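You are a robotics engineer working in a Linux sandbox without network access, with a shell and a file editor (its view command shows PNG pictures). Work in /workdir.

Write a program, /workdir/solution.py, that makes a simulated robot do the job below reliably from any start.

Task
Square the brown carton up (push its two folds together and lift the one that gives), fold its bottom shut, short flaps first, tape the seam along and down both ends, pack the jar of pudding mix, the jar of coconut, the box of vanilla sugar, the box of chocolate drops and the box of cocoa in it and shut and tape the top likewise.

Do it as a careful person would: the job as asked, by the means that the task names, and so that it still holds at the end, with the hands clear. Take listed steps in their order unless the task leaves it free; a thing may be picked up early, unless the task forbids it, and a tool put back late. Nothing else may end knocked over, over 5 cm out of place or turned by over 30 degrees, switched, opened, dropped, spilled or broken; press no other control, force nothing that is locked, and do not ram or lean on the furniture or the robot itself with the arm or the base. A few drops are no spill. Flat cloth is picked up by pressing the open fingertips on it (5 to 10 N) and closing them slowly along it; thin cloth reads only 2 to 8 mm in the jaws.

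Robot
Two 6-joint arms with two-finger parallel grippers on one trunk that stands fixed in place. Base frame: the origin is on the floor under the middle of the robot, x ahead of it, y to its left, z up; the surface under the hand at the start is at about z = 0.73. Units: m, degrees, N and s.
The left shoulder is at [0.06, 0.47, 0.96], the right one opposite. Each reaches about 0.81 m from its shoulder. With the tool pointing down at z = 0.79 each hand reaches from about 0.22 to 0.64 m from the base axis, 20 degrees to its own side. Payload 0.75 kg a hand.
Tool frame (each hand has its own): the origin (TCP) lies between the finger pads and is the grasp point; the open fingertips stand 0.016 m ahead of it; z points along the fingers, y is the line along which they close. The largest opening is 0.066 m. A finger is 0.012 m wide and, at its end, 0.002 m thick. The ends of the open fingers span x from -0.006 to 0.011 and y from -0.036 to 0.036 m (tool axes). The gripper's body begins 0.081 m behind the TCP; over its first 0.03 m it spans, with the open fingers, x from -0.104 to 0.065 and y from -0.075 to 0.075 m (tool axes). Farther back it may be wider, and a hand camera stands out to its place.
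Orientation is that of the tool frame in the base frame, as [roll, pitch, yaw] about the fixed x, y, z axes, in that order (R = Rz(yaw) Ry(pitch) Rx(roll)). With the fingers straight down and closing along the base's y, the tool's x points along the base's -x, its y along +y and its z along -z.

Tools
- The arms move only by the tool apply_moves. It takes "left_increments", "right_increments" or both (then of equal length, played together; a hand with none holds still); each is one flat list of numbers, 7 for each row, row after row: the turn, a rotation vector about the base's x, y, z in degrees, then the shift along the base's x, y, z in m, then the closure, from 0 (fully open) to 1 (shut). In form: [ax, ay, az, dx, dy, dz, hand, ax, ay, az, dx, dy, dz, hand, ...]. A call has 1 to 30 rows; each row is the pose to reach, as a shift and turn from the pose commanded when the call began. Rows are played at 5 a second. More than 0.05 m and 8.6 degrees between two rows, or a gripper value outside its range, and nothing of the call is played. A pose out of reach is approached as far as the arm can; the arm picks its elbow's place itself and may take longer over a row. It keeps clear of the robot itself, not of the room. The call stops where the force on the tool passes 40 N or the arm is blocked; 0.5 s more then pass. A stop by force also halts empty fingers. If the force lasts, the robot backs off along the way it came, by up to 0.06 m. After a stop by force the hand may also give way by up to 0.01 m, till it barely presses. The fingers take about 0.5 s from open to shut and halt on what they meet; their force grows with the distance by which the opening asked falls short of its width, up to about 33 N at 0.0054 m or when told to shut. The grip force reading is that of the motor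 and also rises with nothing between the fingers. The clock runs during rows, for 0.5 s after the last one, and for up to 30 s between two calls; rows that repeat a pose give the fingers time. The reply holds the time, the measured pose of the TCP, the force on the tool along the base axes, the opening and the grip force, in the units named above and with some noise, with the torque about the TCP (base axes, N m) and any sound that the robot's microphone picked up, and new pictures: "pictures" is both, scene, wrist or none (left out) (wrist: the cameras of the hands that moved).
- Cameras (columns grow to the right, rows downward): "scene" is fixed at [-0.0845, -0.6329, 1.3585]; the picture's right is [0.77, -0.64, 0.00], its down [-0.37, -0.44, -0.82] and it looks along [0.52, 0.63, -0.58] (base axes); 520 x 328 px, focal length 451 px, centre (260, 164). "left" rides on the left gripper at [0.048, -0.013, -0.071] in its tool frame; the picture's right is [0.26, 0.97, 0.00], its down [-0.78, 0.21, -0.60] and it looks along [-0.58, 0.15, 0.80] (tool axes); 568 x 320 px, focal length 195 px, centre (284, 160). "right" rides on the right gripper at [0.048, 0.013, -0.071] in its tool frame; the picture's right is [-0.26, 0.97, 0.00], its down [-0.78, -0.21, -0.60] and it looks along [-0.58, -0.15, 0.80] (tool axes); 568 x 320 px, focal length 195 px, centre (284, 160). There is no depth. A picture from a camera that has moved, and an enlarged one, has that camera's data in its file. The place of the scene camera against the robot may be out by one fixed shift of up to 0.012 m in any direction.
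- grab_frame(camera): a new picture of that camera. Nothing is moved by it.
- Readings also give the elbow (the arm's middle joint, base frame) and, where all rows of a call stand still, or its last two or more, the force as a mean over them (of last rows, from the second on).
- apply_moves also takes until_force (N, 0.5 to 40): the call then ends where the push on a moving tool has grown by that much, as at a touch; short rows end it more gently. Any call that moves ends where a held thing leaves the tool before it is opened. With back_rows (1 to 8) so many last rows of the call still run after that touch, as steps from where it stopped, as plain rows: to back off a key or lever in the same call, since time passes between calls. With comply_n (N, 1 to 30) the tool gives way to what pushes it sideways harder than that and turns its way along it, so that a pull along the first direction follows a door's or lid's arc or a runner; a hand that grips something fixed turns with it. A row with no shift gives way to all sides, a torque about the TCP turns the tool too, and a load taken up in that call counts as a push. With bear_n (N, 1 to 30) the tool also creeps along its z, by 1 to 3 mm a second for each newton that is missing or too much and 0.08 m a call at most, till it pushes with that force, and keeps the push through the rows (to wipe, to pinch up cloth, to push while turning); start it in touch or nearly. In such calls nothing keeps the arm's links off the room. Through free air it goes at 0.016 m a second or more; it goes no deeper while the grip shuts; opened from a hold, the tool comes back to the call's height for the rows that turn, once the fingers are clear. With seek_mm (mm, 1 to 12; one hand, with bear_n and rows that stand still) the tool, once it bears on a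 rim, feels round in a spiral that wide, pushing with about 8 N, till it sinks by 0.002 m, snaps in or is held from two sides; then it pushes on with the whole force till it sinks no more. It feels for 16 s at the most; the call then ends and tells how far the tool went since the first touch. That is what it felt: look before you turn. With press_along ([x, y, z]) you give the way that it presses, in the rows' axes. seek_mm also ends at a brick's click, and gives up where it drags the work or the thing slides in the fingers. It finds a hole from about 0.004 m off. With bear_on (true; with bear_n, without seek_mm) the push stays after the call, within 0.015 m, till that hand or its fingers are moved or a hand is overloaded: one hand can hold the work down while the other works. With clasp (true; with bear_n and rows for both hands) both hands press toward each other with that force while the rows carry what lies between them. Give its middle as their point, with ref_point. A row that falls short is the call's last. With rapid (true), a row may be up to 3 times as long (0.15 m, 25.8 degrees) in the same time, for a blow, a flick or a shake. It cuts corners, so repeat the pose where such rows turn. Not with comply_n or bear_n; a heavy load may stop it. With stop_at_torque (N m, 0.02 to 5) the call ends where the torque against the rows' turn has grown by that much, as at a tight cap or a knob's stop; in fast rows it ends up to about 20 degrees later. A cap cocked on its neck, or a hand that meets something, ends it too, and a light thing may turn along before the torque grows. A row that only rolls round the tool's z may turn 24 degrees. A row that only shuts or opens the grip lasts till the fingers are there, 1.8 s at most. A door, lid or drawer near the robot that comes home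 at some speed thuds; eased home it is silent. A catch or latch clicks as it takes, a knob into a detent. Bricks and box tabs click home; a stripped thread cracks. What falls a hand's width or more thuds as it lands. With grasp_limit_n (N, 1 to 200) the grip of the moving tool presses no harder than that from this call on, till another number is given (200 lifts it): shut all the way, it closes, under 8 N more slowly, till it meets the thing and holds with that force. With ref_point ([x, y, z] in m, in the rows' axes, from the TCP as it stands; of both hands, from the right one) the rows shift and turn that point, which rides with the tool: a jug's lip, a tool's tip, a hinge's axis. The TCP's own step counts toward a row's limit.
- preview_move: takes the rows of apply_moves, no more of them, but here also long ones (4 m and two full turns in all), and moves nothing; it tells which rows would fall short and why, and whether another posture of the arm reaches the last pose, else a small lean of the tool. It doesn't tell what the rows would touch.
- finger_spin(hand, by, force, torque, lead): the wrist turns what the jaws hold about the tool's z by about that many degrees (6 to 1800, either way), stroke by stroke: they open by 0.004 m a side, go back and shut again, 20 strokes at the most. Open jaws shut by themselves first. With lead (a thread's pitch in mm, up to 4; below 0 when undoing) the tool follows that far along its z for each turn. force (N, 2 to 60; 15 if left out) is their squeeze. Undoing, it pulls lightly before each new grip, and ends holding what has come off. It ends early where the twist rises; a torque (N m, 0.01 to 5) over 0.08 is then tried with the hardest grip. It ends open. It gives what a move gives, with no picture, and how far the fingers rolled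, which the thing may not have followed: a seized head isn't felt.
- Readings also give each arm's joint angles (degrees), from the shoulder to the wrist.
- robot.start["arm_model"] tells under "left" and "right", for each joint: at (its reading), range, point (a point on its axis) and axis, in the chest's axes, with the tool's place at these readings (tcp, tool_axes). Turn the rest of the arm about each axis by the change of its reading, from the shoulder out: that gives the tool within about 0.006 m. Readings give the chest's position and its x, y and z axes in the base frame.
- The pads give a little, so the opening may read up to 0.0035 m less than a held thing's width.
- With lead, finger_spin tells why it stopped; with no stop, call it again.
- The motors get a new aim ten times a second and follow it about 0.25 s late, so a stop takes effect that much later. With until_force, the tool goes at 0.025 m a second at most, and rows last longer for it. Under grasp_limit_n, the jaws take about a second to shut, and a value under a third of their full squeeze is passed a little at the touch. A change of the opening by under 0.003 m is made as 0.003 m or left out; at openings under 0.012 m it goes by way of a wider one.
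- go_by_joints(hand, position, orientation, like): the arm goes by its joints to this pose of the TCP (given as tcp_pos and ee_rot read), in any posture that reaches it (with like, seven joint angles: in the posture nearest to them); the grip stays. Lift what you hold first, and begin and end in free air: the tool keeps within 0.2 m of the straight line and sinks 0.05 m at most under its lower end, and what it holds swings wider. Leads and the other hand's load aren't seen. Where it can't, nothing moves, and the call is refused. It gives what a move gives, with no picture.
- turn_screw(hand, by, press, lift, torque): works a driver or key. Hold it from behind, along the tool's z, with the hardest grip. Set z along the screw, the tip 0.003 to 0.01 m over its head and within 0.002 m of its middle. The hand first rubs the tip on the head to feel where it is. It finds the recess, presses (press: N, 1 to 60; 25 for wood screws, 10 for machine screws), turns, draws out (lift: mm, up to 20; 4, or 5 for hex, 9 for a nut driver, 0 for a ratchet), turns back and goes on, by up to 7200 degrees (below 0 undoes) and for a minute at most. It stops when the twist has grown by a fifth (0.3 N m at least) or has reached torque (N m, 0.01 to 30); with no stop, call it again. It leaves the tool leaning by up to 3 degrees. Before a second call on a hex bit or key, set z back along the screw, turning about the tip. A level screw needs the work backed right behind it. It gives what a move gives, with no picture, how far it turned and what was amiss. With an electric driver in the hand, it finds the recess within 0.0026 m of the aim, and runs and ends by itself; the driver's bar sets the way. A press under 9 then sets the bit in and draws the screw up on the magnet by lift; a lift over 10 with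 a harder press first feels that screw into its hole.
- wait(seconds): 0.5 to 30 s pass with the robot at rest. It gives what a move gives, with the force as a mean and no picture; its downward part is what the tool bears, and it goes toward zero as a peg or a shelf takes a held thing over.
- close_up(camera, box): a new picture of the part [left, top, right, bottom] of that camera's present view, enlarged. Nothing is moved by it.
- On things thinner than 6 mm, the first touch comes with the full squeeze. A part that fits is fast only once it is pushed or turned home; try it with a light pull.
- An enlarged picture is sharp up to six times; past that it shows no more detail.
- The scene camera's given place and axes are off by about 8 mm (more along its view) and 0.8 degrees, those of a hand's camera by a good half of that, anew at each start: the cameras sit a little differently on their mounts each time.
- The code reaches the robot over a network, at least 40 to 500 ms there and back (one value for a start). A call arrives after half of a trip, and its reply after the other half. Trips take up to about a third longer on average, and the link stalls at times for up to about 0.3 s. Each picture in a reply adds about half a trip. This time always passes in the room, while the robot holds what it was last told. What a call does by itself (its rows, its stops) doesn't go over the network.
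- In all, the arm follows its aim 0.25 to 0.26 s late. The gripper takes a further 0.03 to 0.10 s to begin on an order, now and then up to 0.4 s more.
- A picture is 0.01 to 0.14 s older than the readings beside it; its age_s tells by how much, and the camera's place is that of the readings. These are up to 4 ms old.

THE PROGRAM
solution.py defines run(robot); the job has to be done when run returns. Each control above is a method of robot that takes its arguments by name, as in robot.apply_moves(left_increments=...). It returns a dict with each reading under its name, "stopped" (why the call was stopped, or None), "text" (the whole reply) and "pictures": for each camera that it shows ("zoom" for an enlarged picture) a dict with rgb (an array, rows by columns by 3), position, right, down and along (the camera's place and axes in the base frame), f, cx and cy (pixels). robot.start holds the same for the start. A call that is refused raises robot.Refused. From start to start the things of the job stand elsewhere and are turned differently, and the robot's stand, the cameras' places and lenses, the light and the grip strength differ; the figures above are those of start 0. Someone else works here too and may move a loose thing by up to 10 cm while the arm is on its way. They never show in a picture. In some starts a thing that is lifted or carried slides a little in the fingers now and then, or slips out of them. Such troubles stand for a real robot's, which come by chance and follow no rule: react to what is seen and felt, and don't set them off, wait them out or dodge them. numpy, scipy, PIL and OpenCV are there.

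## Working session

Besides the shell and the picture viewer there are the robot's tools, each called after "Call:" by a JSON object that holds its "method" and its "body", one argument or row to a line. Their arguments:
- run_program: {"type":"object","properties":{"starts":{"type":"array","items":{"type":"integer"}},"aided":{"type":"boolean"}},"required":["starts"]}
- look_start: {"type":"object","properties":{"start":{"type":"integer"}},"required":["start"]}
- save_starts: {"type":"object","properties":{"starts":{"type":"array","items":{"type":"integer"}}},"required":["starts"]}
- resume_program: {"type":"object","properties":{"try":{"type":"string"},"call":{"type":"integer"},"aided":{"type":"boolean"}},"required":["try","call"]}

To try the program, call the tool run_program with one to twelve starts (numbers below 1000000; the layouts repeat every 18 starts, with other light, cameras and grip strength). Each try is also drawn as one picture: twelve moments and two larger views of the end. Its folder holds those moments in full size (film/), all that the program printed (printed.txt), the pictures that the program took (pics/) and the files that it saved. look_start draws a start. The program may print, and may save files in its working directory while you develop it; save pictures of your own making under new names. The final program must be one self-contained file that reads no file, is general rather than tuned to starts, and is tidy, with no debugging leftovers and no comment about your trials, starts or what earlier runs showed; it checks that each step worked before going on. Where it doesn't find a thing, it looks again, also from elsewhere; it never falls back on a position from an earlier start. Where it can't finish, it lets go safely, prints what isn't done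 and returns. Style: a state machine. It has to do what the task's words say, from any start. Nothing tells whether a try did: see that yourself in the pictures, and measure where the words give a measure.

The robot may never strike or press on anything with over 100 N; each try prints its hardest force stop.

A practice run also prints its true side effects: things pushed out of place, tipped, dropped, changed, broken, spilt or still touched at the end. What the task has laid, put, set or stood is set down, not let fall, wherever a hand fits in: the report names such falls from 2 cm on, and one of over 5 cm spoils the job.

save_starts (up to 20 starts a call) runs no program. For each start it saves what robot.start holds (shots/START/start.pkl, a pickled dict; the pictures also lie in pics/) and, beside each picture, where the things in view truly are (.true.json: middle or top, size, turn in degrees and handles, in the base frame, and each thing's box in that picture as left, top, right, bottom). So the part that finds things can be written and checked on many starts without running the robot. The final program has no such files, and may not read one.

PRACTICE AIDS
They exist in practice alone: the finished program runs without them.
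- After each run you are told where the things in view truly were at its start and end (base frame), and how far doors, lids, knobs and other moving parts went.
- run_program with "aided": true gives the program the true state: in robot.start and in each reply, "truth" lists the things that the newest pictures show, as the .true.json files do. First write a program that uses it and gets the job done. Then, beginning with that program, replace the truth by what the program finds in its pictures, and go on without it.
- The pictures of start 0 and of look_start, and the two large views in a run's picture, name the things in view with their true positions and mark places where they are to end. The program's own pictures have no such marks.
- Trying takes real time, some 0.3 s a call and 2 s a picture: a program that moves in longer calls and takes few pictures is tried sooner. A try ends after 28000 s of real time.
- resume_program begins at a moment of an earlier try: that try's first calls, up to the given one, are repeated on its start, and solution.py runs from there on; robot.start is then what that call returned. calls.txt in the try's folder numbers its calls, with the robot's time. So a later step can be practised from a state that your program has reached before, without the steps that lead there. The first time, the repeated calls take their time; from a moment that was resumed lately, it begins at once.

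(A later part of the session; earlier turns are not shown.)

```bash
cd /workdir && sed -n 1,520p src/d_job.py
```

```text
# ---------------------------------------------------------------- the job

WORK_AREA = (0.1, 0.85, -0.85, 0.75)
EMPTY = 0.015  # an opening under which the fingers have lost what they held
ATTEMPTS = 5
# Where each of the goods goes in the carton (along and across its seam), and the hand's yaw, lean and tilt there.
SLOTS = {'jar of pudding mix': (-0.075, 0.032, 143, -28, 0), 'jar of coconut': (-0.067, -0.037, 232, -27, -3),
         'box of vanilla sugar': (-0.007, 0.028, 230, 6, -5), 'box of chocolate drops': (0.057, -0.005, 139, 9, -5),
         'box of cocoa': (0.005, -0.035, 230, -3, 3)}
# Where the job goes on after trouble, if not in the same state.
AFTER_TROUBLE = {'tell_jars': 'clear', 'pry': 'judge_opening', 'squeeze': 'judge_opening', 'stand': 'judge_rest',
                 'tip_over': 'judge_rest', 'hold_shut': 'stow_gun', 'tape': 'stow_gun', 'retrieve': 'pack'}
STEPS = ('squaring the carton up', 'shutting the bottom', 'taping the bottom', *('packing the ' + name for name in SLOTS),
         'shutting the top', 'taping the top')


class Grasp(NamedTuple):
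    """A way to take a thing: the hand's goal in the thing's frame, and how askew the hand comes at it."""
    hand: str
    goal: Goal
    askew: np.ndarray = np.eye(3)
    cost: float = 0

    def holding(self, p, R, back=0., width=None):
        """The hand's goal when it holds the thing at that pose, or is drawn back from it."""
        axes = R @ self.goal.R
        return Goal(p + R @ self.goal.p - axes[:, 2] * back, axes, self.goal.width if width is None else width)

    def taking(self, place, back=0., width=None):
        pivot, R = self.goal.p + self.goal.R @ FINGERTIP / 2, Rz(place[2])
        return self.holding(on_table(*place[:2]) + R @ (pivot - self.askew @ pivot), R @ self.askew, back, width)

    def righted(self, thing):
        """The same hold on a fallen thing when that stands again, a box on either end; None if the hand can't stand it."""
        upright, spin, shift, _ = thing.fall
        middle = shift + spin[:, 2] * upright.size[2] / 2
        if upright.turns and self.goal.R[:, 2] @ spin[:, 2] > 0:
            spin = Rz(180) @ spin
        p, R = (self.goal.p - middle) @ spin + Z * upright.size[2] / 2, spin.T @ self.goal.R
        lowest = (moved(hand_balls(66), p, R) @ [0, 0, 1, -1]).min()
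        return Grasp(self.hand, Goal(p, R, self.goal.width)) if R[2, 2] < -0.45 and lowest > 0.006 else None


GUN_GRASP = Grasp(RIGHT, Goal(np.array([-0.047, -0.0176, 0.024]), Ry(-53) @ DOWN @ Rz(180), 0.05))
ROLLER, ROLLER_RADIUS = np.array([0.141, -0.05, 0.029]), 0.0125
# The tape on the gun: its roll, and the band from there round the roller.
GUN_TAPE = [drum(0.033, 0.01, 0.053, 0.005, 0.053),
            np.vstack([drum(*ROLLER[:2], ROLLER_RADIUS, 0.005, 0.053), [0.08, 0.02, 0.005], [0.08, 0.02, 0.053]])]


class Roller:
    """Guides the tape gun by its roller: x along the carton's seam, z up from its top."""

    def __init__(self, rig, carton, grasp):
        self.rig, self.axes, self.origin = rig, carton.axes, carton.at(0, 0, carton.hinge + CARD / 2)
        self.grasp, self.trim = grasp, np.zeros(3)
        rig.arm[RIGHT].lever = (ROLLER - grasp.goal.p) @ grasp.goal.R

    def at(self):
        p, R = self.rig.pose(RIGHT)
        return (p + R @ self.rig.arm[RIGHT].lever - self.origin) @ self.axes

    def goal(self, x, z, pitch, push=(0, 0)):
        gun = self.axes @ Rz(180) @ Ry(pitch) @ Rx(90)
        point = self.origin + self.axes @ (self.trim + [x, 0, z])
        return self.grasp.holding(point - gun @ ROLLER, gun, width=0)._replace(push=self.axes @ [push[0], 0, push[1]])

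    def to(self, x, z, pitch, push=(0, 0)):
        """Moves, learns how far the arm trails where it doesn't press, and tells what was heard."""
        self.rig.heard = ''
        self.rig.go({RIGHT: self.goal(x, z, pitch, push)}, step=0.01, spin=3)
        self.trim += 0.6 * np.clip([x, 0, z] - self.at(), -0.01, 0.01) * np.equal([push[0], 0, push[1]], 0)
        note('roll', [x, z], pitch, self.at(), self.trim, np.round(push, 1), self.rig.opening(RIGHT), self.rig.heard, look=False)
        return self.rig.heard

    def lay(self, inward, level, stations, pitch, force):
        """Rolls through stations on a face, and counts how often tape is heard to rip off the roll."""
        places = [(level, station) if inward[0] else (station, level) for station in stations]
        return sum(self.to(*place, pitch, np.multiply(inward, force)).count('rip') for place in places)


class Job:
    """The state machine. Each state is a method that returns the name of the next one."""

    def __init__(self, robot):
        self.rig = Rig(robot)
        self.sight = Sight(self.rig)
        self.goods, self.gun = goods(), tape_gun()
        self.carton = self.unturned = self.gun_home = None
        self.holding, self.tries, self.done, self.views, self.strips = {}, {}, set(), [], 0
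        self.state = self.resume = 'survey'

    def run(self):
        while self.state:
            self.step()

    def step(self):
        state = self.state
        try:
            self.state = getattr(self, state)()
        except Defeat as defeat:
            print(f'giving up: {defeat}')
            self.state = 'finish'
        except Exception as trouble:
            print(f'{state}: {trouble}')
            faulted(trouble)
            if state != 'recover':
                self.resume = AFTER_TROUBLE.get(state, state)
            self.state = 'recover' if self.tried(state) <= ATTEMPTS * (1 + (state in ('clear', 'recover'))) else 'finish'

    def tried(self, name):
        """Counts one more try of something at this stage of the job."""
        stage = name, len(self.done)
        self.tries[stage] = self.tries.get(stage, 0) + 1
        return self.tries[stage]

    def count(self, name, most=ATTEMPTS):
        if self.tried(name) > most:
            raise Defeat(f'{name} has failed {most} times')

    def end(self):
        """The end of the carton that is being shut."""
        return 'bottom' if self.carton.rest == 'bottom up' else 'top'

    def recover(self):
        """Gets both hands clear after trouble, and sets down any of the goods that they hold."""
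        rig, lost = self.rig, {}
        for hand in (RIGHT, LEFT):
            if hand in self.holding and rig.opening(hand) < EMPTY:
                lost[hand] = self.let_go(hand, OPEN)
                lost[hand].place = np.r_[rig.pose(hand)[0][:2], lost[hand].place[2]]
            self.back_off(hand)
        for hand in HANDS:
            rig.anchor(hand)
        for hand, thing in lost.items():
            self.search(thing, hand)
        for hand, (thing, _) in list(self.holding.items()):
            if thing is not self.gun:
                self.put_aside(hand)
        return self.resume

    def back_off(self, hand):
        """Draws a hand out of whatever it is in."""
        rig, arm = self.rig, self.rig.arm[hand]
        if norm(rig.pose(hand)[0] - arm.p) > 0.03:
            arm.adopt(rig.reading)
        if hand not in self.holding and 0.0015 < rig.opening(hand) < 0.01:
            rig.grip(hand, 0.04)
        for stage in range(5):
            if rig.room(hand, arm.q) > (0.015 if stage else 0.05):
                break
            ways = [Z, unit(Z + unit(SHOULDER[hand] - arm.p)), -arm.R[:, 2]]
            if hand not in self.holding and -arm.R[2, 2] < 0.82 and stage == 0:
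                ways.reverse()
            goals = [Goal(arm.p + way * 0.05, arm.R) for way in ways]
            for goal in [goal for goal in goals if margin(joints_for(hand, *goal[:2], arm.q)) > 0][:1]:
                rig.go({hand: goal}, step=0.012)

    def finish(self):
        """Lets go safely, takes the hands clear and tells what is not done."""
        for action in (self.recover, self.retire) if len(self.done) < len(STEPS) else (self.retire,):
            try:
                action()
            except Exception as trouble:
                print(f'finishing: {trouble}')
        undone = [step for step in STEPS if step not in self.done]
        print('Not done: ' + ', '.join(undone) if undone else 'The carton is packed, shut and taped.')

    def retire(self):
        if RIGHT in self.holding and self.holding[RIGHT][0] is self.gun:
            self.stow_gun()
        for hand in HANDS:
            self.stand_by(hand)

    # ------------------------------------------------------------ finding things

    def survey(self):
        """Finds everything on the table, and how far the arms and cameras are out."""
        rig, sight = self.rig, self.sight
        rig.obstacles = {'table top': standing_box(0.5, 0, 0, 0.5, 1, 0.09),
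                         'leaflet': standing_box(0.8, -0.25, 0, 0.22, 0.4, 0.27),
                         'wall': standing_box(0.3, -1, 0, 1, 0.27, 1)}
        for hand in HANDS:
            rig.anchor(hand)
        rig.travel({LEFT: gaze(LEFT, on_table(0.45, 0.3), -10, 65, 0.4),
                    RIGHT: gaze(RIGHT, on_table(0.45, -0.42), 10, 65, 0.4)})
        views = sight.look('scene', *HANDS)
        flat = lying_carton()
        place, = Chart(views, 'brown', 0.005, (0.1, 0.75, -0.7, 0.3)).matches([np.vstack(flat)], range(-48, 49, 4))
        rim = np.array([[x, y, 0.005] for x in np.linspace(-0.125, 0.125, 4) for y in np.linspace(-0.26, 0.11, 5)
                        if abs(x) > 0.12 or abs(y + 0.075) > 0.18])
        extra = {RIGHT: [(0.5, -0.58, -10)], LEFT: [(0.52, 0.08, -45), (0.45, 0.5, 5)]}
        for hand in (RIGHT, LEFT):
            goals = sight.telling_goals(hand, placed([rim], *place[:3])[0], 6)
            for goal in goals + [gaze(hand, on_table(x, y), azimuth, 60, 0.33) for x, y, azimuth in extra[hand]]:
                rig.travel({hand: goal})
                views += sight.look(hand)
        self.carton = Carton('lying', [*sight.calibrate(views, flat, place), 2])
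        self.find_things(views)
        self.choose_places()
        return 'tell_jars'

    def tell_jars(self):
        """The jars are alike but for what is in them: the browner one holds the pudding mix."""
        rig, jars, views = self.rig, self.goods[:2], []
        for jar, swing in itertools.product(jars, (-30, 30)):
            other = rig.arm[RIGHT].balls(rig.arm[RIGHT].q)
            rig.travel({LEFT: self.viewpoint(LEFT, on_table(*jar.place[:2]), 0.2, other, swing, (42, 52, 32))})
            views += self.sight.look(LEFT)
        for jar, own in zip(jars, (views[:2], views[2:])):
            if not self.sees(jar, own[1:]):
                self.search(jar, LEFT)
        note('jars', [brownness(jar, views) * 100 for jar in jars], look=False)
        if brownness(jars[0], views) < brownness(jars[1], views):
            jars[0].place, jars[1].place = jars[1].place, jars[0].place
            rig.obstacles.update({jar.name: jar.box() for jar in jars})
        return 'clear'

    def find_things(self, views):
        x, y = self.carton.origin[:2]
        options = [thing.candidates(views, (0.15, 0.8, y - 0.05, 0.65), 4 if thing.colour == 'yellow' else 1)
                   for thing in self.goods]
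        apart = [fits for fits in itertools.product(*options)
                 if all(norm(a.x[:2] - b.x[:2]) > 0.04 for a, b in itertools.combinations(fits, 2))]
        if not apart:
            raise Trouble('the goods cannot be told apart')
        fits = max(apart, key=lambda fits: sum(found.quality for found in fits))
        fits += (self.gun.candidates(views, (0.15, 0.8, -0.9, y - 0.2), 3)[0],)
        for thing, found in zip(self.goods + [self.gun], fits):
            if found.quality < 0.3:
                raise Trouble(f'the {thing.name} is not to be seen')
            thing.place = found.x
        foot = leaflet().candidates(views, (x + 0.17, 0.95, y - 0.6, y + 0.4), 5)[0].x
        leaning = Rz(foot[2]) @ Ry(LEAFLET_LEAN)
        self.rig.obstacles = {
            'leaflet': Box(on_table(*foot[:2]) + leaning @ [0.05, 0, 0.15], leaning, np.array([0.05, 0.215, 0.16])),
            'wall': standing_box(0.3, self.gun.place[1] - 0.47, 0, 1, 0.3, 1), 'carton': self.carton.box(),
            **{thing.name: thing.box() for thing in self.goods + [self.gun]}}
        self.bare = Chart(views, 'bare', 0, WORK_AREA)

    def choose_places(self):
        """Where the carton is opened, where it is shut and taped, and where it is packed."""
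        bare, behind = self.bare, [self.rig.obstacles['leaflet']]
        ahead, rows = bare.xy[0, :, 0], np.median(bare.share[np.abs(bare.xy[:, 0, 1] + 0.2) < 0.4], axis=0)
        self.edge = ahead[(ahead < 0.34) & (rows < 0.4)].max(initial=0.12)
        y = max(-0.15, self.gun.place[1] + 0.4)

        def free(x, balls):
            return x < 0.405 or box_gap(np.array(balls) + [x, y, TABLE, 0], behind) > 0.015

        far = np.arange(np.clip(self.edge + 0.16, 0.43, 0.47), 0.37, -0.01)
        x = next(x for x in far if free(x, [[0.125, v, 0.005, 0] for v in np.arange(-0.26, 0.12, 0.04)]))
        self.opening_place = np.array([x, y, 0])
        y = -0.13
        far = np.arange(np.clip(self.edge + 0.135, 0.41, 0.455), 0.37, -0.01)
        x = next(x for x in far if free(x, [[0.135, 0.01, 0.01, 0], [0.17, -0.1, 0.16, 0.055]]))
        self.folding_place, self.work_place = np.array([x, y, 105]), np.array([x, y, 150])
        x = np.clip(self.edge + 0.13, 0.37, 0.45)
        self.packing_place = np.array([x, SHOULDER[LEFT][1] - np.sqrt(0.54 ** 2 - (x - SHOULDER[LEFT][0]) ** 2), 140])

    def viewpoint(self, hand, target, distance, other, swing=0, dips=(50, 38, 62, 28, 74)):
        """A goal in free air from which a hand's camera sees a target."""
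        for more, aside, dip in itertools.product((0, 0.06, 0.12, 0.2), (0, 20, -20, 40, -40), dips):
            goal = gaze(hand, target, heading(target - SHOULDER[hand]) + swing + aside, dip, distance + more)
            q = joints_for(hand, goal.p, goal.R)
            if easy(q) and q[2] > 40 and self.rig.room(hand, q, other) > 0.04:
                return goal
        raise Trouble(f'the {hand} hand finds no place to look from')

    def inspect(self):
        """Measures the carton with all three cameras, from other places if need be."""
        rig, self.views = self.rig, []
        for distance, swing in ((0.3, 0), (0.38, 25), (0.34, -25)):
            box, goals, other = self.carton.box(), {}, None
            for hand in HANDS:
                goals[hand] = self.viewpoint(hand, box.centre, distance + box.half[2] / 2, other, swing)
                other = rig.arm[hand].balls(joints_for(hand, *goals[hand][:2]), OPEN)
            rig.travel(goals)
            self.views += self.sight.look('scene', *HANDS)
            quality = self.carton.measure(self.views)
            if quality < 0.7 and self.unturned and (other := self.unturned.measure(self.views)) > max(quality, GOOD_FIT):
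                self.carton, quality = self.unturned, other
            if quality > GOOD_FIT:
                rig.obstacles['carton'], self.unturned = self.carton.box(), None
                return self.carton
        raise Trouble('the carton cannot be made out')

    def may_be(self, thing, place):
        """Whether a thing can be at a place, for all that is known of the others and of the carton."""
        return self.carton.holds(place) == thing.in_carton and all(
            norm(place[:2] - other.place[:2]) > 0.035 for other in self.goods if other.name != thing.name)

    def sees(self, thing, views):
        """Looks for a thing where it was, then round about."""
        fits = [thing.fit(views, thing.place)]
        if fits[0].quality < 0.6:
            fits += [each for each in thing.candidates(views, around(thing.place, 0.16 + thing.size[0] / 2), 3)
                     if self.may_be(thing, each.x)]
        fits = [each for each in fits if each.quality > (0.3 if norm((each.x - thing.place)[:2]) < 0.008 else 0.5)]
        if fits:
            x, y, yaw = max(fits, key=lambda each: each.quality).x
            turned = wrap(yaw - thing.place[2], len(thing.yaws) * thing.yaws.step) if thing.turns else 0
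            thing.place = np.array([x, y, thing.place[2] + turned])
            self.rig.obstacles[thing.name] = thing.box()
        return bool(fits)

    def search(self, thing, hand):
        """Looks for a thing from farther off and from other sides, and at last in the open carton."""
        rig = self.rig

        def look(target, swing, dips):
            other = rig.arm[OTHER[hand]].balls(rig.arm[OTHER[hand]].q)
            rig.travel({hand: self.viewpoint(hand, on_table(*target[:2]), 0.3, other, swing, dips)})
            return self.sight.look(hand)

        views = self.sight.look('scene') + look(thing.place, 0, (65, 50, 40))
        for swing in (35, -35):
            views += look(thing.place, swing, (65, 50, 40))
            fits = self.landings_seen(thing, views, around(thing.place, 0.25 + thing.size[0] / 2), 0)
            if any(quality > 0.6 for quality, _, _ in fits):
                break
        else:
            if self.carton.rest == 'upright':
                views = [view for swing in (25, -25) for view in look(self.carton.origin, swing, (82, 74))]
                fits += self.landings_seen(thing, views, around(self.carton.origin, 0.15), 2 * CARD)
        found_note(self, thing, views, fits)
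        _, way, place = first(sorted((each for each in fits if each[0] > 0.45), key=lambda each: -each[0]),
                              f'the {thing.name} is not to be seen')
        thing.become(way, place)
        rig.obstacles[thing.name] = thing.box()

    def landings_seen(self, thing, views, area, floor):
        """How well, lying how and where, the views show a thing on a floor of that height."""
        return [(found.quality - 0.08 * (rank > 0), way, found.x)
                for rank, way in enumerate([thing] if thing is self.gun else thing.landings(floor))
                for found in way.candidates(views, area, 4) + [way.fit(views, thing.place)] if self.may_be(way, found.x)]

    # ------------------------------------------------------------ handling the goods

    def grasps(self, thing, hand, leans=(0, 12, -12, 25, -25, 38, -38), awkward=False):
        """The ways in which a hand can take one of the goods, the best first."""
        length, width, height = thing.size
        lines, tilts = (0, 180), (0,)
        if awkward:
            lines, tilts, leans = lines + (90, 270) * (length < 0.055), (0, 10, -10, 20, -20), leans + (50, -50, 60, -60)
        lines = itertools.product(lines, (0, 12, -12, 24, -24), tilts) if thing.turns else [(a, 0, 0) for a in range(0, 360, 20)]
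        middle = Z * ((height + thing.fall.floor) / 2 - 0.003 if thing.toppled else height - (0.02 if height < 0.05 else 0.024))
        found, deep = [], 0.11 * thing.in_carton
        for (line, skew, tilt), lean in itertools.product(lines, leans):
            R, opening = Rz(line) @ Ry(lean) @ DOWN, min(OPEN, width + 0.022 + (abs(skew) + abs(tilt)) / 2000)
            grasp = Grasp(hand, tips(middle + R[:, 2] * abs(lean) / 6000, R, opening), Rz(line + skew) @ Rx(tilt) @ Rz(-line))
            path = [grasp.taking(thing.place, back) for back in (0.07 + deep, 0.03 + deep / 3, 0)]
            room, spare = self.rig.rate(hand, path + [shifted(path[-1], Z * (0.07 + deep))], ignore=[thing.name])
            if room > (-0.003 if deep else 0.002) and spare > 8:
                q = joints_for(hand, *path[-1][:2])
                cost = (abs(lean) + abs(skew) * 1.5 + abs(tilt) * 2 + abs(q[5]) / 8 + abs(q[3]) / 4
                        + max(0, 25 - spare) * 2 + max(0, 0.014 - room) * 4000 + max(0, 20 - q[4]) + line % 180 * thing.turns / 6)
                found.append(grasp._replace(cost=cost + 100 * (thing.toppled and not grasp.righted(thing))))
        return sorted(found, key=lambda grasp: grasp.cost)

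    def pick(self, thing, choose):
        """Takes a thing by the first grasp that choose() gives, after a last look from just over it."""
        rig, height = self.rig, 0.07 + 0.11 * thing.in_carton
        for _ in range(4):
            grasp, was = first(choose(), f'the {thing.name} cannot be grasped'), thing.place
            hand = grasp.hand
            rig.travel({hand: grasp.taking(was, height, OPEN)}, settle=1)
            if not self.sees(thing, self.sight.look(hand)):
                self.search(thing, hand)
            elif norm(thing.place[:2] - was[:2]) < 0.012 and abs(thing.place[2] - was[2]) < 10:
                break
        else:
            raise Trouble(f'the {thing.name} does not stay where it is')
        rig.go({hand: grasp.taking(thing.place, 0.035)}, step=0.015, settle=1)
        rig.go({hand: grasp.taking(thing.place)}, step=0.012)
        if norm(rig.pose(hand)[0] - rig.arm[hand].p) > 0.012 or abs(rig.grip(hand, 0) - thing.waist) > 0.009:
            rig.grip(hand, OPEN)
            raise Trouble(f'the {thing.name} is not in the fingers')
        off = (rig.pose(hand)[0] - rig.arm[hand].p) @ rig.arm[hand].R * [1, 0, 1]
        note('grip', rig.opening(hand), off, look=False)
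        lift = height + abs(grasp.askew[2, 0]) * thing.size[0] / 2
        grasp = grasp._replace(goal=shifted(grasp.goal, grasp.goal.R @ off))
        del rig.obstacles[thing.name]
        rig.arm[hand].load = moved(thing.balls, -grasp.goal.p @ grasp.goal.R, grasp.goal.R.T)
        self.holding[hand] = thing, grasp
        if thing is self.gun and self.gun_home is None:
            self.gun_home = thing.place
        rig.go(rig.by(hand, Z * lift), step=0.015)
        self.check_hold(hand)
        return grasp

    def check_hold(self, hand):
        if self.rig.opening(hand) < EMPTY:
            raise Trouble(f'the {self.holding[hand][0].name} has slipped from the fingers')

    def let_go(self, hand, width):
        self.rig.arm[hand].load, self.rig.arm[hand].lever = np.zeros((0, 4)), np.zeros(3)
        thing, _ = self.holding.pop(hand)
        self.rig.grip(hand, width)
        return thing

    def in_the_way(self, thing):
        x, y = thing.place[:2]
        return y < self.packing_place[1] + 0.23 or norm(thing.place[:2] - SHOULDER[LEFT][:2]) > 0.56

    def free_spots(self, thing, hand):
        """Bare spots for a thing: out of the way, or, from the right hand, within the left one's reach."""
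        others = [box for name, box in self.rig.obstacles.items() if name != thing.name]
        spots = []
        for x, y in itertools.product(np.arange(self.edge + 0.05, 0.6, 0.02), np.arange(-0.1, 0.68, 0.02)):
            reach = norm([x, y] - SHOULDER[LEFT][:2])
            suits = (0.27 < reach < 0.52 and y > self.packing_place[1] + 0.26) if hand == LEFT else (
                reach < 0.64 and norm([x, y] - SHOULDER[RIGHT][:2]) < 0.66)
            if suits and not self.carton.holds((x, y)):
                gap = box_gap(np.array([[x, y, TABLE + 0.01, 0.04]]), others)
                if gap > 0.01 and (hand == RIGHT or self.bare.around(x, y, 0.045).mean() > 0.8):
                    spots.append((y * 0.3 + abs(reach - 0.42) * 0.5 + max(0, 0.045 - gap) * 8, x, y))
        return [spot[1:] for spot in sorted(spots)]

    def clear(self):
        """Puts one of the goods aside that stand where the carton is to be worked on."""
        waiting = [thing for thing in self.goods if self.in_the_way(thing)]
        if not waiting:
            return 'position'
        waiting.sort(key=lambda thing: norm(thing.place[:2] - SHOULDER[LEFT][:2]))
        if not self.move_aside(waiting):
            self.draw_nearer(waiting[0])
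        return 'clear'

    def move_aside(self, things):
        """Moves the first of the things that can be grasped; False if none can."""
        for awkward, hand, thing in itertools.product((False, True), HANDS, things):
            if self.grasps(thing, hand, awkward=awkward):
                self.stand_by(OTHER[hand])
                self.pick(thing, lambda: self.grasps(thing, hand) or self.grasps(thing, hand, awkward=True))
                self.put_aside(hand)
                return True
        return False

    def draw_nearer(self, thing):
        """Slides a thing over the table, under two fingertips."""
        rig, plans = self.rig, []
        self.count('drawing nearer')
        self.search(thing, LEFT)
        top = on_table(*thing.place[:2]) + Z * thing.size[2]
        for hand, dip, aside, roll in itertools.product(HANDS, (65, 55, 45, 35), range(-60, 61, 20), (0, 180)):
            R = tool(heading(top - SHOULDER[hand]), dip, roll)
            way = Rz(heading(SHOULDER[hand] - top) + aside) @ X
            path = [tips(top + way * (far - 0.006) + Z * z, R, 0.02, -Z * force) for far, z, force in
                    ((0, 0.05, 0), (0, 0.015, 0), (0, 0, 4), (0.04, 0, 4), (0.08, 0, 4), (0.08, 0.05, 0))]
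            room, spare = rig.rate(hand, path, ignore=[thing.name])
            track = np.vstack([moved(thing.balls, top * [1, 1, 0] + Z * TABLE + way * far, Rz(thing.place[2])) for far in (0.04, 0.08)])
            room = min(room, box_gap(track, [box for name, box in rig.obstacles.items() if name != thing.name]))
            plans.append((min(room, 0.015) * 2000 + min(spare, 15) + dip / 10 - abs(aside) / 10 + 5 * (hand == LEFT), hand, way, path))
        _, hand, way, path = max(plans, key=lambda plan: plan[0])
        self.stand_by(OTHER[hand])
        rig.travel({hand: path[0]}, settle=1)
        rig.go(*[{hand: goal} for goal in path[1:]], step=0.008)
        thing.place = thing.place + way * 0.08
        self.search(thing, hand)

    def put_aside(self, hand):
        """Sets what a hand holds down on a free spot: upright if it can, else so that it can be righted next time."""
        rig, (thing, grasp) = self.rig, self.holding[hand]
        if thing.fall:
            upright, spin, _, floor = thing.fall
            righted = grasp.righted(thing)
            thing.become(upright if righted else upright.lying(spin, 0), thing.place)
            grasp = righted or grasp._replace(goal=shifted(grasp.goal, -Z * floor))
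            self.holding[hand] = thing, grasp
        held = heading(rig.arm[hand].R[:, 1]) - heading(grasp.goal.R[:, 1]) - heading(rig.arm[hand].p - SHOULDER[hand])
        options = itertools.product(self.free_spots(thing, hand), sorted(range(-150, 181, 30), key=abs))
        for (x, y), more in sorted(options, key=lambda option: abs(option[1]) > 60):
            yaw = heading([x, y] - SHOULDER[hand][:2]) + (90 if thing.toppled else held) + more
            down = grasp.holding(on_table(x, y), Rz(yaw), width=0)
            away = grasp.holding(on_table(x, y), Rz(yaw), 0.07)
            room, spare = rig.rate(hand, [shifted(down, Z * 0.06), shifted(down, Z * 0.015)._replace(width=OPEN), away])
            if room > 0.012 and spare > 12:
                break
        else:
            raise Trouble(f'there is no room for the {thing.name}')
        rig.travel({hand: shifted(down, Z * 0.06)}, settle=1)
        self.check_hold(hand)
        rig.go({hand: shifted(down, Z * 0.01)}, step=0.015)
        rig.go({hand: shifted(down, -Z * 0.002)}, step=0.006)
        thing.place = np.array([x, y, yaw])
        rig.obstacles[thing.name] = thing.box()
        self.let_go(hand, grasp.goal.width)
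        rig.go({hand: away}, step=0.02)

    def stand_by(self, hand):
        """Takes a hand back to its own side."""
        p = SHOULDER[hand] + [0.28, 0.03 * MIRROR[hand], 0.03]
        if norm(self.rig.arm[hand].p - p) > 0.16:
            self.rig.travel({hand: Goal(p, tool(0, 80))})

    # ------------------------------------------------------------ squaring the carton up

    def position(self):
        """Slides the flat carton, under two fingertips, to where both hands have room."""
        rig, carton = self.rig, self.inspect()
        error = self.opening_place - carton.numbers[:3]
        if norm(error[:2]) < 0.015 and abs(error[2]) < 4:
            return 'pry'
        self.count('sliding the carton')
        self.stand_by(LEFT)

        detour = max(0, 0.003 * abs(error[2]) - norm(error[:2]) / 2)

        def press(part, height, force=0):
            """The carton turns with the fingers only while it slides, so a short way is made longer."""
            x, y, yaw = carton.numbers[:3] + error * part + Y * detour * (1 - abs(2 * part - 1))
            return {RIGHT: tips(on_table(x, y) + Rz(yaw) @ [0, -0.09, height], Rz(yaw) @ DOWN, OPEN, -Z * force)}

        rig.travel(press(0, 0.04), settle=1)
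        for height in (0.012, 0.008, 0.004, 0):
            rig.go(press(0, height), step=0.008)
            top = rig.tip(RIGHT)[2] - TABLE
            if top > height + 0.0035:
                break
```

Call:
{"method": "resume_program", "body": {
  "try": "082_start28",
  "call": 416,
  "aided": true
}}

```text
start 28: the program ran to its end; ended at 1311 s after 296 calls; force stops 0; side effects: none; picture: runs/088_start28/film.png
truly, at the start (base frame, m): brown carton middle [0.32, -0.133, 0.732], turned -74.0 degrees; jar of pudding mix middle [0.298, 0.097, 0.763], turned -29.0 degrees; brown carton inside top [0.277, -0.145, 0.808], turned -74.0 degrees; jar of coconut middle [0.477, 0.241, 0.763], turned 162.0 degrees; box of vanilla sugar middle [0.518, 0.142, 0.748], turned 174.0 degrees; box of chocolate drops middle [0.368, 0.21, 0.749], turned 81.0 degrees; box of cocoa middle [0.458, 0.059, 0.761], turned 12.0 degrees; brown carton left wall middle [0.31, -0.1, 0.738], turned to 2.0 degrees (shut 90.0, open 0.0); brown carton left bottom flap middle [0.228, -0.122, 0.738], turned to 0.0 degrees (shut 90.0, open 0.0); brown carton left top flap middle [0.392, -0.077, 0.738], turned to 0.0 degrees (shut 90.0, open 0.0); brown carton front bottom flap middle [0.234, -0.157, 0.732], turned to 0.0 degrees (shut 90.0, open 0.0); brown carton front top flap middle [0.405, -0.11, 0.732], turned to 0.0 degrees (shut 90.0, open 0.0); brown carton back wall middle [0.36, -0.278, 0.741], turned to 178.0 degrees (shut 90.0, open 0.0); brown carton back bottom flap middle [0.274, -0.302, 0.741], turned to 0.0 degrees (shut 90.0, open 0.0); brown carton back top flap middle [0.445, -0.254, 0.741], turned to 0.0 degrees (shut 90.0, open 0.0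)
truly, at the end (base frame, m): brown carton middle [0.312, -0.028, 0.782], turned 137.0 degrees; jar of pudding mix middle [0.398, -0.049, 0.77], turned 177.0 degrees; brown carton inside top [0.364, 0.028, 0.738], turned 137.0 degrees; jar of coconut middle [0.359, 0.021, 0.76], turned -60.0 degrees; box of vanilla sugar middle [0.569, 0.398, 0.748], turned -158.0 degrees; box of chocolate drops middle [0.465, 0.358, 0.749], turned 106.0 degrees; box of cocoa middle [0.449, 0.617, 0.761], turned 80.0 degrees; red tape gun middle [0.43, -0.458, 0.759], turned 14.0 degrees; brown carton right top flap middle [0.281, 0.104, 0.867], turned to 1.2 degrees (shut 90.0, open 0.0); brown carton back top flap middle [0.432, 0.107, 0.86], turned to -45.7 degrees (shut 90.0, open 0.0); brown carton right wall middle [0.281, 0.105, 0.783], turned to 88.6 degrees (shut 90.0, open 0.0); brown carton back wall middle [0.414, 0.087, 0.783], turned to 91.4 degrees (shut 90.0, open 0.0); brown carton front top flap middle [0.294, -0.048, 0.861], turned to -42.8 degrees (shut 90.0, open 0.0); brown carton left top flap middle [0.445, -0.047, 0.867], turned to -0.1 degrees (shut 90.0, open 0.0); brown carton right bottom flap middle [0.309, 0.08, 0.736], turned to 89.7 degrees (shut 90.0, open 0.0)
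truly, parts that move: brown carton left wall turns from 90 (shut) to 0 (open) degrees: 2 at the start, 2 to 88.6 on the way, 88.6 at the end; brown carton left bottom flap turns from 90 (shut) to 0 (open) degrees: 0 at the start, 0 to 90 on the way, 89.7 at the end; brown carton left top flap turns from 90 (shut) to 0 (open) degrees: 0 at the start, -4.7 to 0.2 on the way, -0.1 at the end; brown carton front bottom flap turns from 90 (shut) to 0 (open) degrees: 0 at the start, 0 to 90.2 on the way, 89.9 at the end; brown carton front top flap turns from 90 (shut) to 0 (open) degrees: 0 at the start, -76.3 to 0.1 on the way, -42.8 at the end; brown carton back wall turns from 90 (shut) to 0 (open) degrees: 178 at the start, 91.4 to 178 on the way, 91.4 at the end; brown carton back bottom flap turns from 90 (shut) to 0 (open) degrees: 0 at the start, 0 to 90.3 on the way, 89.9 at the end; brown carton back top flap turns from 90 (shut) to 0 (open) degrees: 0 at the start, -79.9 to 2.3 on the way, -45.7 at the end
```

```bash
cd /workdir && sed -n 520,1062p src/d_job.py | head -290
```

```text
                break
        rig.go(*[press(part, top, 12) for part in (0, 0.25, 0.5, 0.75, 1)], step=0.006, spin=2)
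        note('slid', top, look=False)
        rig.go(press(1, 0.02), press(1, 0.07))
        carton.numbers[:3] = self.opening_place
        rig.obstacles['carton'] = carton.box()
        return 'position'

    def pry(self):
        """One fingertip pins the lower layer by the strip of flap that it shows; another lifts the right fold."""
        rig, carton = self.rig, self.carton
        at, v = carton.at, carton.axes[:, 1]
        lifting = frame(v * cos(52) - Z * sin(52), v)

        def pin(x, z, force=0):
            return {LEFT: tips(at(x, -0.005, z) + pinning[:, 0] * 0.005, pinning, 0, -Z * force)}

        def wedge(y, z):
            return {RIGHT: finger(at(-0.11, y, z), lifting)}

        def lift(angle, under=0.018):
            return wedge(-0.11 - WIDTH * cos(angle) + under, WIDTH * sin(angle) - 0.008)

        for dip, lean, most in ((48, 6, 47), (52, 7, 46), (56, 8, 44)):
            pinning = Rz(22) @ frame(-v * cos(dip) - Z * sin(dip), v) @ Ry(-lean)
            if rig.rate(LEFT, [pin(-0.134, z)[LEFT] for z in (0.05, 0)])[1] > 10:
                break
        rig.travel({**pin(-0.134, 0.05), **wedge(-0.277, 0.05)})
        rig.go({**pin(-0.134, 0.012), **wedge(-0.277, 0.012)}, settle=1)
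        rig.go({**pin(-0.134, -0.003), **wedge(-0.277, -0.002)}, step=0.005)
        table, ground = rig.tip(LEFT)[2] - TABLE, (rig.tip(RIGHT) - lifting[:, 1] * OPEN / 2)[2] - TABLE
        rig.go(pin(-0.133, table + 0.011), pin(-0.13, table + 0.006), step=0.004, settle=3)
        note('over', (rig.tip(LEFT) - pinning[:, 0] * 0.005 - carton.origin) @ carton.axes - Z * table, ground, look=False)
        rig.go(pin(-0.1205, table + 0.006), step=0.004)
        rig.go(pin(-0.121, table + 0.003, 20), rows=3)
        note('pin', (rig.tip(LEFT) - pinning[:, 0] * 0.005 - carton.origin) @ carton.axes - Z * table)
        if rig.tip(LEFT)[2] < TABLE + table + 0.006:
            rig.go(wedge(-0.252, ground), lift(10, 0.012), lift(20), lift(30), lift(40), lift(most, 0.014), step=0.006)
            note('lifted')
            rig.wait(4)
            rig.go(lift(40, 0.01), lift(30, 0), lift(22, -0.025), step=0.01)
        rig.go(wedge(-0.29, 0.1), step=0.02)
        rig.go(pin(-0.128, 0.012), pin(-0.14, 0.06), step=0.012)
        carton.numbers[3] = 12
        rig.obstacles['carton'] = carton.box()
        return 'judge_opening'

    def judge_opening(self):
        """Goes on when the carton is square, or, after three squeezes, so nearly that its flaps will square it."""
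        opened = self.inspect().numbers[3]
        if opened > (85 if self.tries.get(('squeezing', 0), 0) < 3 else 78):
            self.done.add('squaring the carton up')
            return 'stand'
        self.count('prying' if opened < 7 else 'squeezing')
        return 'position' if opened < 7 else 'squeeze'

    def squeeze(self):
        """Pushes the two folds together, on past square, and holds them there, since they spring back."""
        rig, carton = self.rig, self.carton
        opened, v = carton.numbers[3], carton.axes[:, 1]

        def stop(y, z):
            return {LEFT: tips(carton.at(0, y, z), frame(-v * cos(52) - Z * sin(52), v))}

        def astride(angle, inward=0., lower=0.):
            y = -0.11 - WIDTH * cos(angle) - CARD * sin(angle) + 0.02 / np.tan(np.radians(max(angle, 72)))
            return {RIGHT: finger(carton.at(0, y + inward, WIDTH * sin(angle) - 0.013 - lower),
                                  frame(v * cos(72) - Z * sin(72), v))}

        def both(angle):
            return {**stop(*np.array([0.111, -0.003]) + np.multiply([0.06, 0.04], np.interp(angle, [92, 110], [0, 1]))),
                    **astride(angle, np.interp(angle, [15, 30, 90, 110], [0.005, 0.012, 0.006, 0]),
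                              np.interp(angle, [60, 90], [0, 0.014]))}

        rig.travel({**stop(0.13, 0.06), **astride(opened, -0.022, -0.06)}, settle=1)
        rig.go({**stop(0.125, 0.002), **astride(opened, -0.022)}, step=0.015)
        rig.go(both(opened), step=0.006)
        rig.go(*map(both, np.arange(opened + 3, 122, 3)))
        for angle in range(123, 136, 2):
            rig.go(both(angle))
            note('bend', angle, rig.tip(RIGHT)[2] - TABLE)
            if norm(rig.reading['right_wrist_force']) > 29 or rig.pose(RIGHT)[0][2] > rig.arm[RIGHT].p[2] + 0.0115:
                break
        rig.wait(24)
        rig.go(*[astride(angle, 0, 0.005) for angle in range(131, 85, -4)], astride(80, 0, -0.01), astride(78, 0, -0.05))
        carton.numbers[3] = 91
        rig.obstacles['carton'] = carton.box()
        return 'judge_opening'

    def stand(self):
        """Takes the lying carton by the upper flap of its open end, and stands it with that end up."""
        rig, carton = self.rig, self.carton
        if carton.rest == 'lying':
            stood, across, foot = Carton('bottom up', [*self.folding_place, 0, 0, 0, 0, 0]), 90, 0.1255
            crease = np.array([-0.0505, -WIDTH * cos(carton.numbers[3]), WIDTH + 1.5 * CARD])
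        else:
            stood, across, foot = Carton('upright', [*self.packing_place, 0, 0, 0, 0, 0]), 180, 0.0525
            crease = np.array([-0.047, 0, LENGTH + 1.5 * CARD])
        middle = (crease + Z * CARD / 2) * [0, 0.5, 0.5]

        def carry(tilt, width=0., back=0., lift=None):
            axes = Rz(carton.yaw + wrap(stood.yaw - across - carton.yaw) * tilt / 90) @ Ry(tilt)
            flap, start = Ry(np.interp(tilt, [0, 30], [bend, 0])), carton.at(*middle)
            centre = start + (stood.origin - start) * tilt / 90
            lift = np.interp(tilt, [0, 45, 75, 90], [0.012, 0.04, 0.04, 0.02]) if lift is None else lift
            centre[2] = TABLE + foot * sin(tilt) + middle[2] * cos(tilt) + lift
            R = flap @ frame(Rz(azimuth) @ X, side)
            return tips(centre + axes @ (crease - middle + flap @ [-0.04, 0, 0] - R[:, 2] * back), axes @ R, width)

        plans = []
        for hand, azimuth, side, bend in itertools.product(HANDS, range(-30, 31, 15), (-Z, Z), (8, 18)):
            below = -0.04 * sin(bend)
            path = ([carry(0, 0.058, 0.055, below + 0.03), carry(0, 0.058, 0.055, below), carry(0, 0.058, 0, 0)]
                    + [carry(tilt) for tilt in range(5, 91, 5)] + [carry(90, lift=-0.001), carry(90, 0.04, 0.045, 0)])
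            plans.append((hand, path, abs(azimuth) / 10 + bend / 10))
        hand, path = rig.best(plans, roomy=0.015)
        keys = [{hand: goal} for goal in path]
        self.stand_by(OTHER[hand])
        rig.travel(keys[0])
        rig.go(keys[1], settle=1)
        rig.go(keys[2], step=0.015)
        self.pinch(hand)
        self.turning_into(stood)
        rig.go(*keys[3:-2])
        note('hanging')
        rig.go(keys[-2], step=0.005)
        rig.grip(hand, 0.04)
        rig.go(keys[-1], step=0.015)
        return 'judge_rest'

    def pinch(self, hand):
        if not 0.0012 < self.rig.grip(hand, 0) < 0.01:
            raise Trouble(f'the {hand} hand has not got the flap')

    def turning_into(self, carton):
        self.carton, self.unturned = carton, self.carton
        self.rig.obstacles['carton'] = carton.box()

    def judge_rest(self):
        """Tells whether the carton has been turned or rests as before, and what comes next."""
        rest = self.inspect().rest
        self.count(f'turning the carton from {rest}')
        if rest == 'bottom up':
            return 'tip_over' if 'taping the bottom' in self.done else 'fold_shorts'
        return {'lying': 'judge_opening', 'on its side': 'stand', 'upright': 'splay'}[rest]

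    # ------------------------------------------------------------ shutting an end

    def shift(self, place):
        """Takes the standing carton to a place by one of its long flaps; False if it is there already."""
        rig, carton = self.rig, self.inspect()
        error = place - carton.numbers[:3]
        if norm(error[:2]) < 0.018 and abs(error[2]) < 6:
            return False
        self.count('shifting the carton', 8)

        def carry(part, lift, width=0., back=0.):
            there = Carton(carton.rest, [*(carton.numbers[:3] + error * part), *carton.numbers[3:]])
            R = there.axes @ Rx(carton.angle(out) * out[1]) @ Ry(lean) @ Rz(roll) @ DOWN
            return tips(there.on_flap(out, carton.angle(out), 0.04) + Z * lift - R[:, 2] * back, R, width)

        plans = []
        for hand, out, roll, lean in itertools.product(HANDS, (Y, -Y), (0, 180), (0, 15, -15, 30, -30)):
            path = ([carry(0, 0, 0.05, 0.055), carry(0, 0, 0.05)] + [carry(part, 0.006) for part in np.linspace(0, 1, 6)]
                    + [carry(1, -0.002), carry(1, 0, 0.045, 0.055)])
            plans.append((hand, path, abs(lean) / 5))
        hand, path = rig.best(plans)
        self.stand_by(OTHER[hand])
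        rig.travel({hand: path[0]}, settle=1)
        rig.go({hand: path[1]}, step=0.015)
        self.pinch(hand)
        rig.go(*[{hand: goal} for goal in path[2:-1]], step=0.012, spin=4)
        rig.grip(hand, 0.045)
        rig.go({hand: path[-1]}, step=0.02)
        carton.numbers[:3] = place
        rig.obstacles['carton'] = carton.box()
        return True

    def fold_shorts(self):
        """Creases both short flaps well past level, so that they spring back to just over it."""
        if self.shift(self.folding_place):
            return 'fold_shorts'
        rig, carton = self.rig, self.carton
        most = 130 if carton.rest == 'bottom up' else 112

        def press(angle, force=0, rise=0.):
            goals = {}
            for hand, out, roll in ((LEFT, X, -45), (RIGHT, -X, 45)):
                R = tool(heading(carton.axes @ -out), np.interp(angle, [0, 130], [50, 65]), roll)
                goals[hand] = tips(carton.on_flap(out, angle, 0.052, 0.004) + Z * rise, R, 0,
                                   -force * carton.flap_axes(out, angle)[1])
            return goals

        rig.travel(press(-28, 0, 0.05))
        rig.go(press(-28), settle=1)
        rig.go(*[press(angle, np.interp(angle, [0, 25], [0, 5])) for angle in np.linspace(-20, most, 19)])
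        note('creased')
        rig.wait(12)
        rig.go(*[press(angle) for angle in (most - 10, 100, 85, 70, 55)], press(40, 0, 0.04))
        note('rest')
        carton.numbers[4:6] = most * 0.6
        return 'fold_longs'

    def fold_longs(self):
        """The right hand keeps both short flaps down till the first long flap lies over them."""
        if self.shift(self.work_place):
            return 'fold_longs'
        rig, carton = self.rig, self.carton
        if min(carton.numbers[6:]) > 30:
            return 'fetch_gun'
        if min(carton.numbers[4:6]) < 52:
            self.count('folding the short flaps')
            return 'fold_shorts'
        t, n, _ = carton.axes.T
        rest = 78 if carton.rest == 'bottom up' else 68
        depth = (LENGTH / 2 - FLAP * sin(rest) - 0.0308) / FINGER_TAPER

        def between(angle, width=None, rise=0., force=0):
            """The right fingers wedged between the edges of the short flaps."""
            wedged = 2 * (LENGTH / 2 - FLAP * sin(angle) - FINGER_TAPER * depth + 0.0022)
            point = carton.at(0, 0.042, carton.hinge - CARD + FLAP * cos(angle) - depth + rise)
            return {RIGHT: tips(point, carton.axes @ Rz(87) @ DOWN, width or wedged, -Z * force)}

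        def bent(out, angle):
            return np.clip((angle - carton.angle(out)) / 40, 0, 1)

        def far(angle, width=OPEN, against=0, force=8):
            """One left finger on the far flap; when that is down, the other one lies against the wall."""
            push = n * against - carton.flap_axes(-Y, angle)[1] * force * bent(-Y, angle)
            point = carton.on_flap(-Y, angle, np.interp(angle, [50, 90], [0.057, 0.047]), 0.004) + t * 0.04
            return {LEFT: finger(point, tool(carton.yaw + 145, 46, -28), width, push)}

        def near(angle, force=7):
            push = -carton.flap_axes(Y, angle)[1] * force * bent(Y, angle)
            return {RIGHT: tips(carton.on_flap(Y, angle, 0.058, 0.004) + t * 0.025, tool(carton.yaw - 90, 50), 0, push)}

        rig.travel({**between(rest, 0.04, 0.085), LEFT: shifted(far(carton.angle(-Y) - 15)[LEFT], -n * 0.025)})
        rig.go(between(rest, 0.04, 0.025), settle=1)
        rig.go(between(rest, 0.04), step=0.01, settle=1)
        rig.go(between(rest), rows=3)
        rig.go(*[between(angle, force=3) for angle in range(rest + 3, 94, 3)])
        for _ in range(3):
            sunk = (LENGTH / 2 - FLAP - rig.opening(RIGHT) / 2) / FINGER_TAPER
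            above_level = rig.tip(RIGHT)[2] + sunk - (TABLE + carton.hinge - CARD)
            if above_level > 0.003 and sunk < 0.036:
                width = min(rig.arm[RIGHT].width, rig.opening(RIGHT) + 0.005)
                rig.go(rig.by(RIGHT, -Z * min(above_level + 0.002, 0.008), width), rows=2)
        note('down', rig.opening(RIGHT))
        rig.go(*map(far, np.arange(carton.angle(-Y) - 15, 98, 8)), far(98), far(98, 0.056))
        note('far', rig.opening(LEFT))
        self.check_flat(LEFT, rig.tip(LEFT) - rig.arm[LEFT].R[:, 1] * 0.028)
        carton.numbers[[4, 5, 7]] = 88, 88, 53
        rig.go(between(92, 0.04), between(92, 0.04, 0.11))
        rig.travel({RIGHT: shifted(near(carton.angle(Y) - 15)[RIGHT], n * 0.025)})
        rig.go(*[{**near(angle), **far(98, 0.056, 5 * cos(angle) * bent(Y, angle))}
                 for angle in (*np.arange(carton.angle(Y) - 15, 97, 7), 98)])
        note('near')
        self.check_flat(RIGHT, rig.tip(RIGHT))
        carton.numbers[6] = 53
        rig.wait(10)
        rig.go(*[{**near(angle, 0), **far(angle, force=0)} for angle in (95, 80, 65, 50, 30)], step=0.012)
        rig.go({**rig.by(LEFT, Z * 0.07), **rig.by(RIGHT, Z * 0.07)})
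        rig.obstacles['carton'] = carton.box()
        return 'fetch_gun'

    def check_flat(self, hand, fingertip):
        note('flat', fingertip[2] - TABLE - self.carton.hinge, look=False)
        if fingertip[2] > TABLE + self.carton.hinge + 0.018:
            raise Trouble(f'the flap under the {hand} hand does not go down')

    # ------------------------------------------------------------ taping

    def gun_grasps(self, place, slack):
        """Ways to come at the tape gun's handle, turned by up to `slack`, the best first."""
        found = []
        for skew, tilt in itertools.product(np.linspace(-slack, slack, 7), (6, 11, 16, 21, 26)):
            grasp = GUN_GRASP._replace(askew=Rz(skew) @ Ry(tilt))
            down = grasp.taking(place)
            path = [grasp.taking(place, back) for back in (0.07, 0.05, 0.025)] + [shifted(down, Z * z) for z in (0, 0.04, 0.08, 0.12)]
            room, spare = self.rig.rate(RIGHT, path, ignore=[self.gun.name, 'load'])
            if room > 0 and spare > 3:
                found.append(grasp._replace(cost=abs(skew) / 2 + tilt / 3 - min(spare, 16) - min(room, 0.008) * 500))
        return sorted(found, key=lambda grasp: grasp.cost)

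    def fetch_gun(self):
        """Takes the tape gun, once the long flaps are seen to lie over the short ones."""
        if min(self.inspect().numbers[6:]) < 30:
            self.count('folding the long flaps')
            return 'fold_longs'
        self.done.add('shutting the ' + self.end())
```

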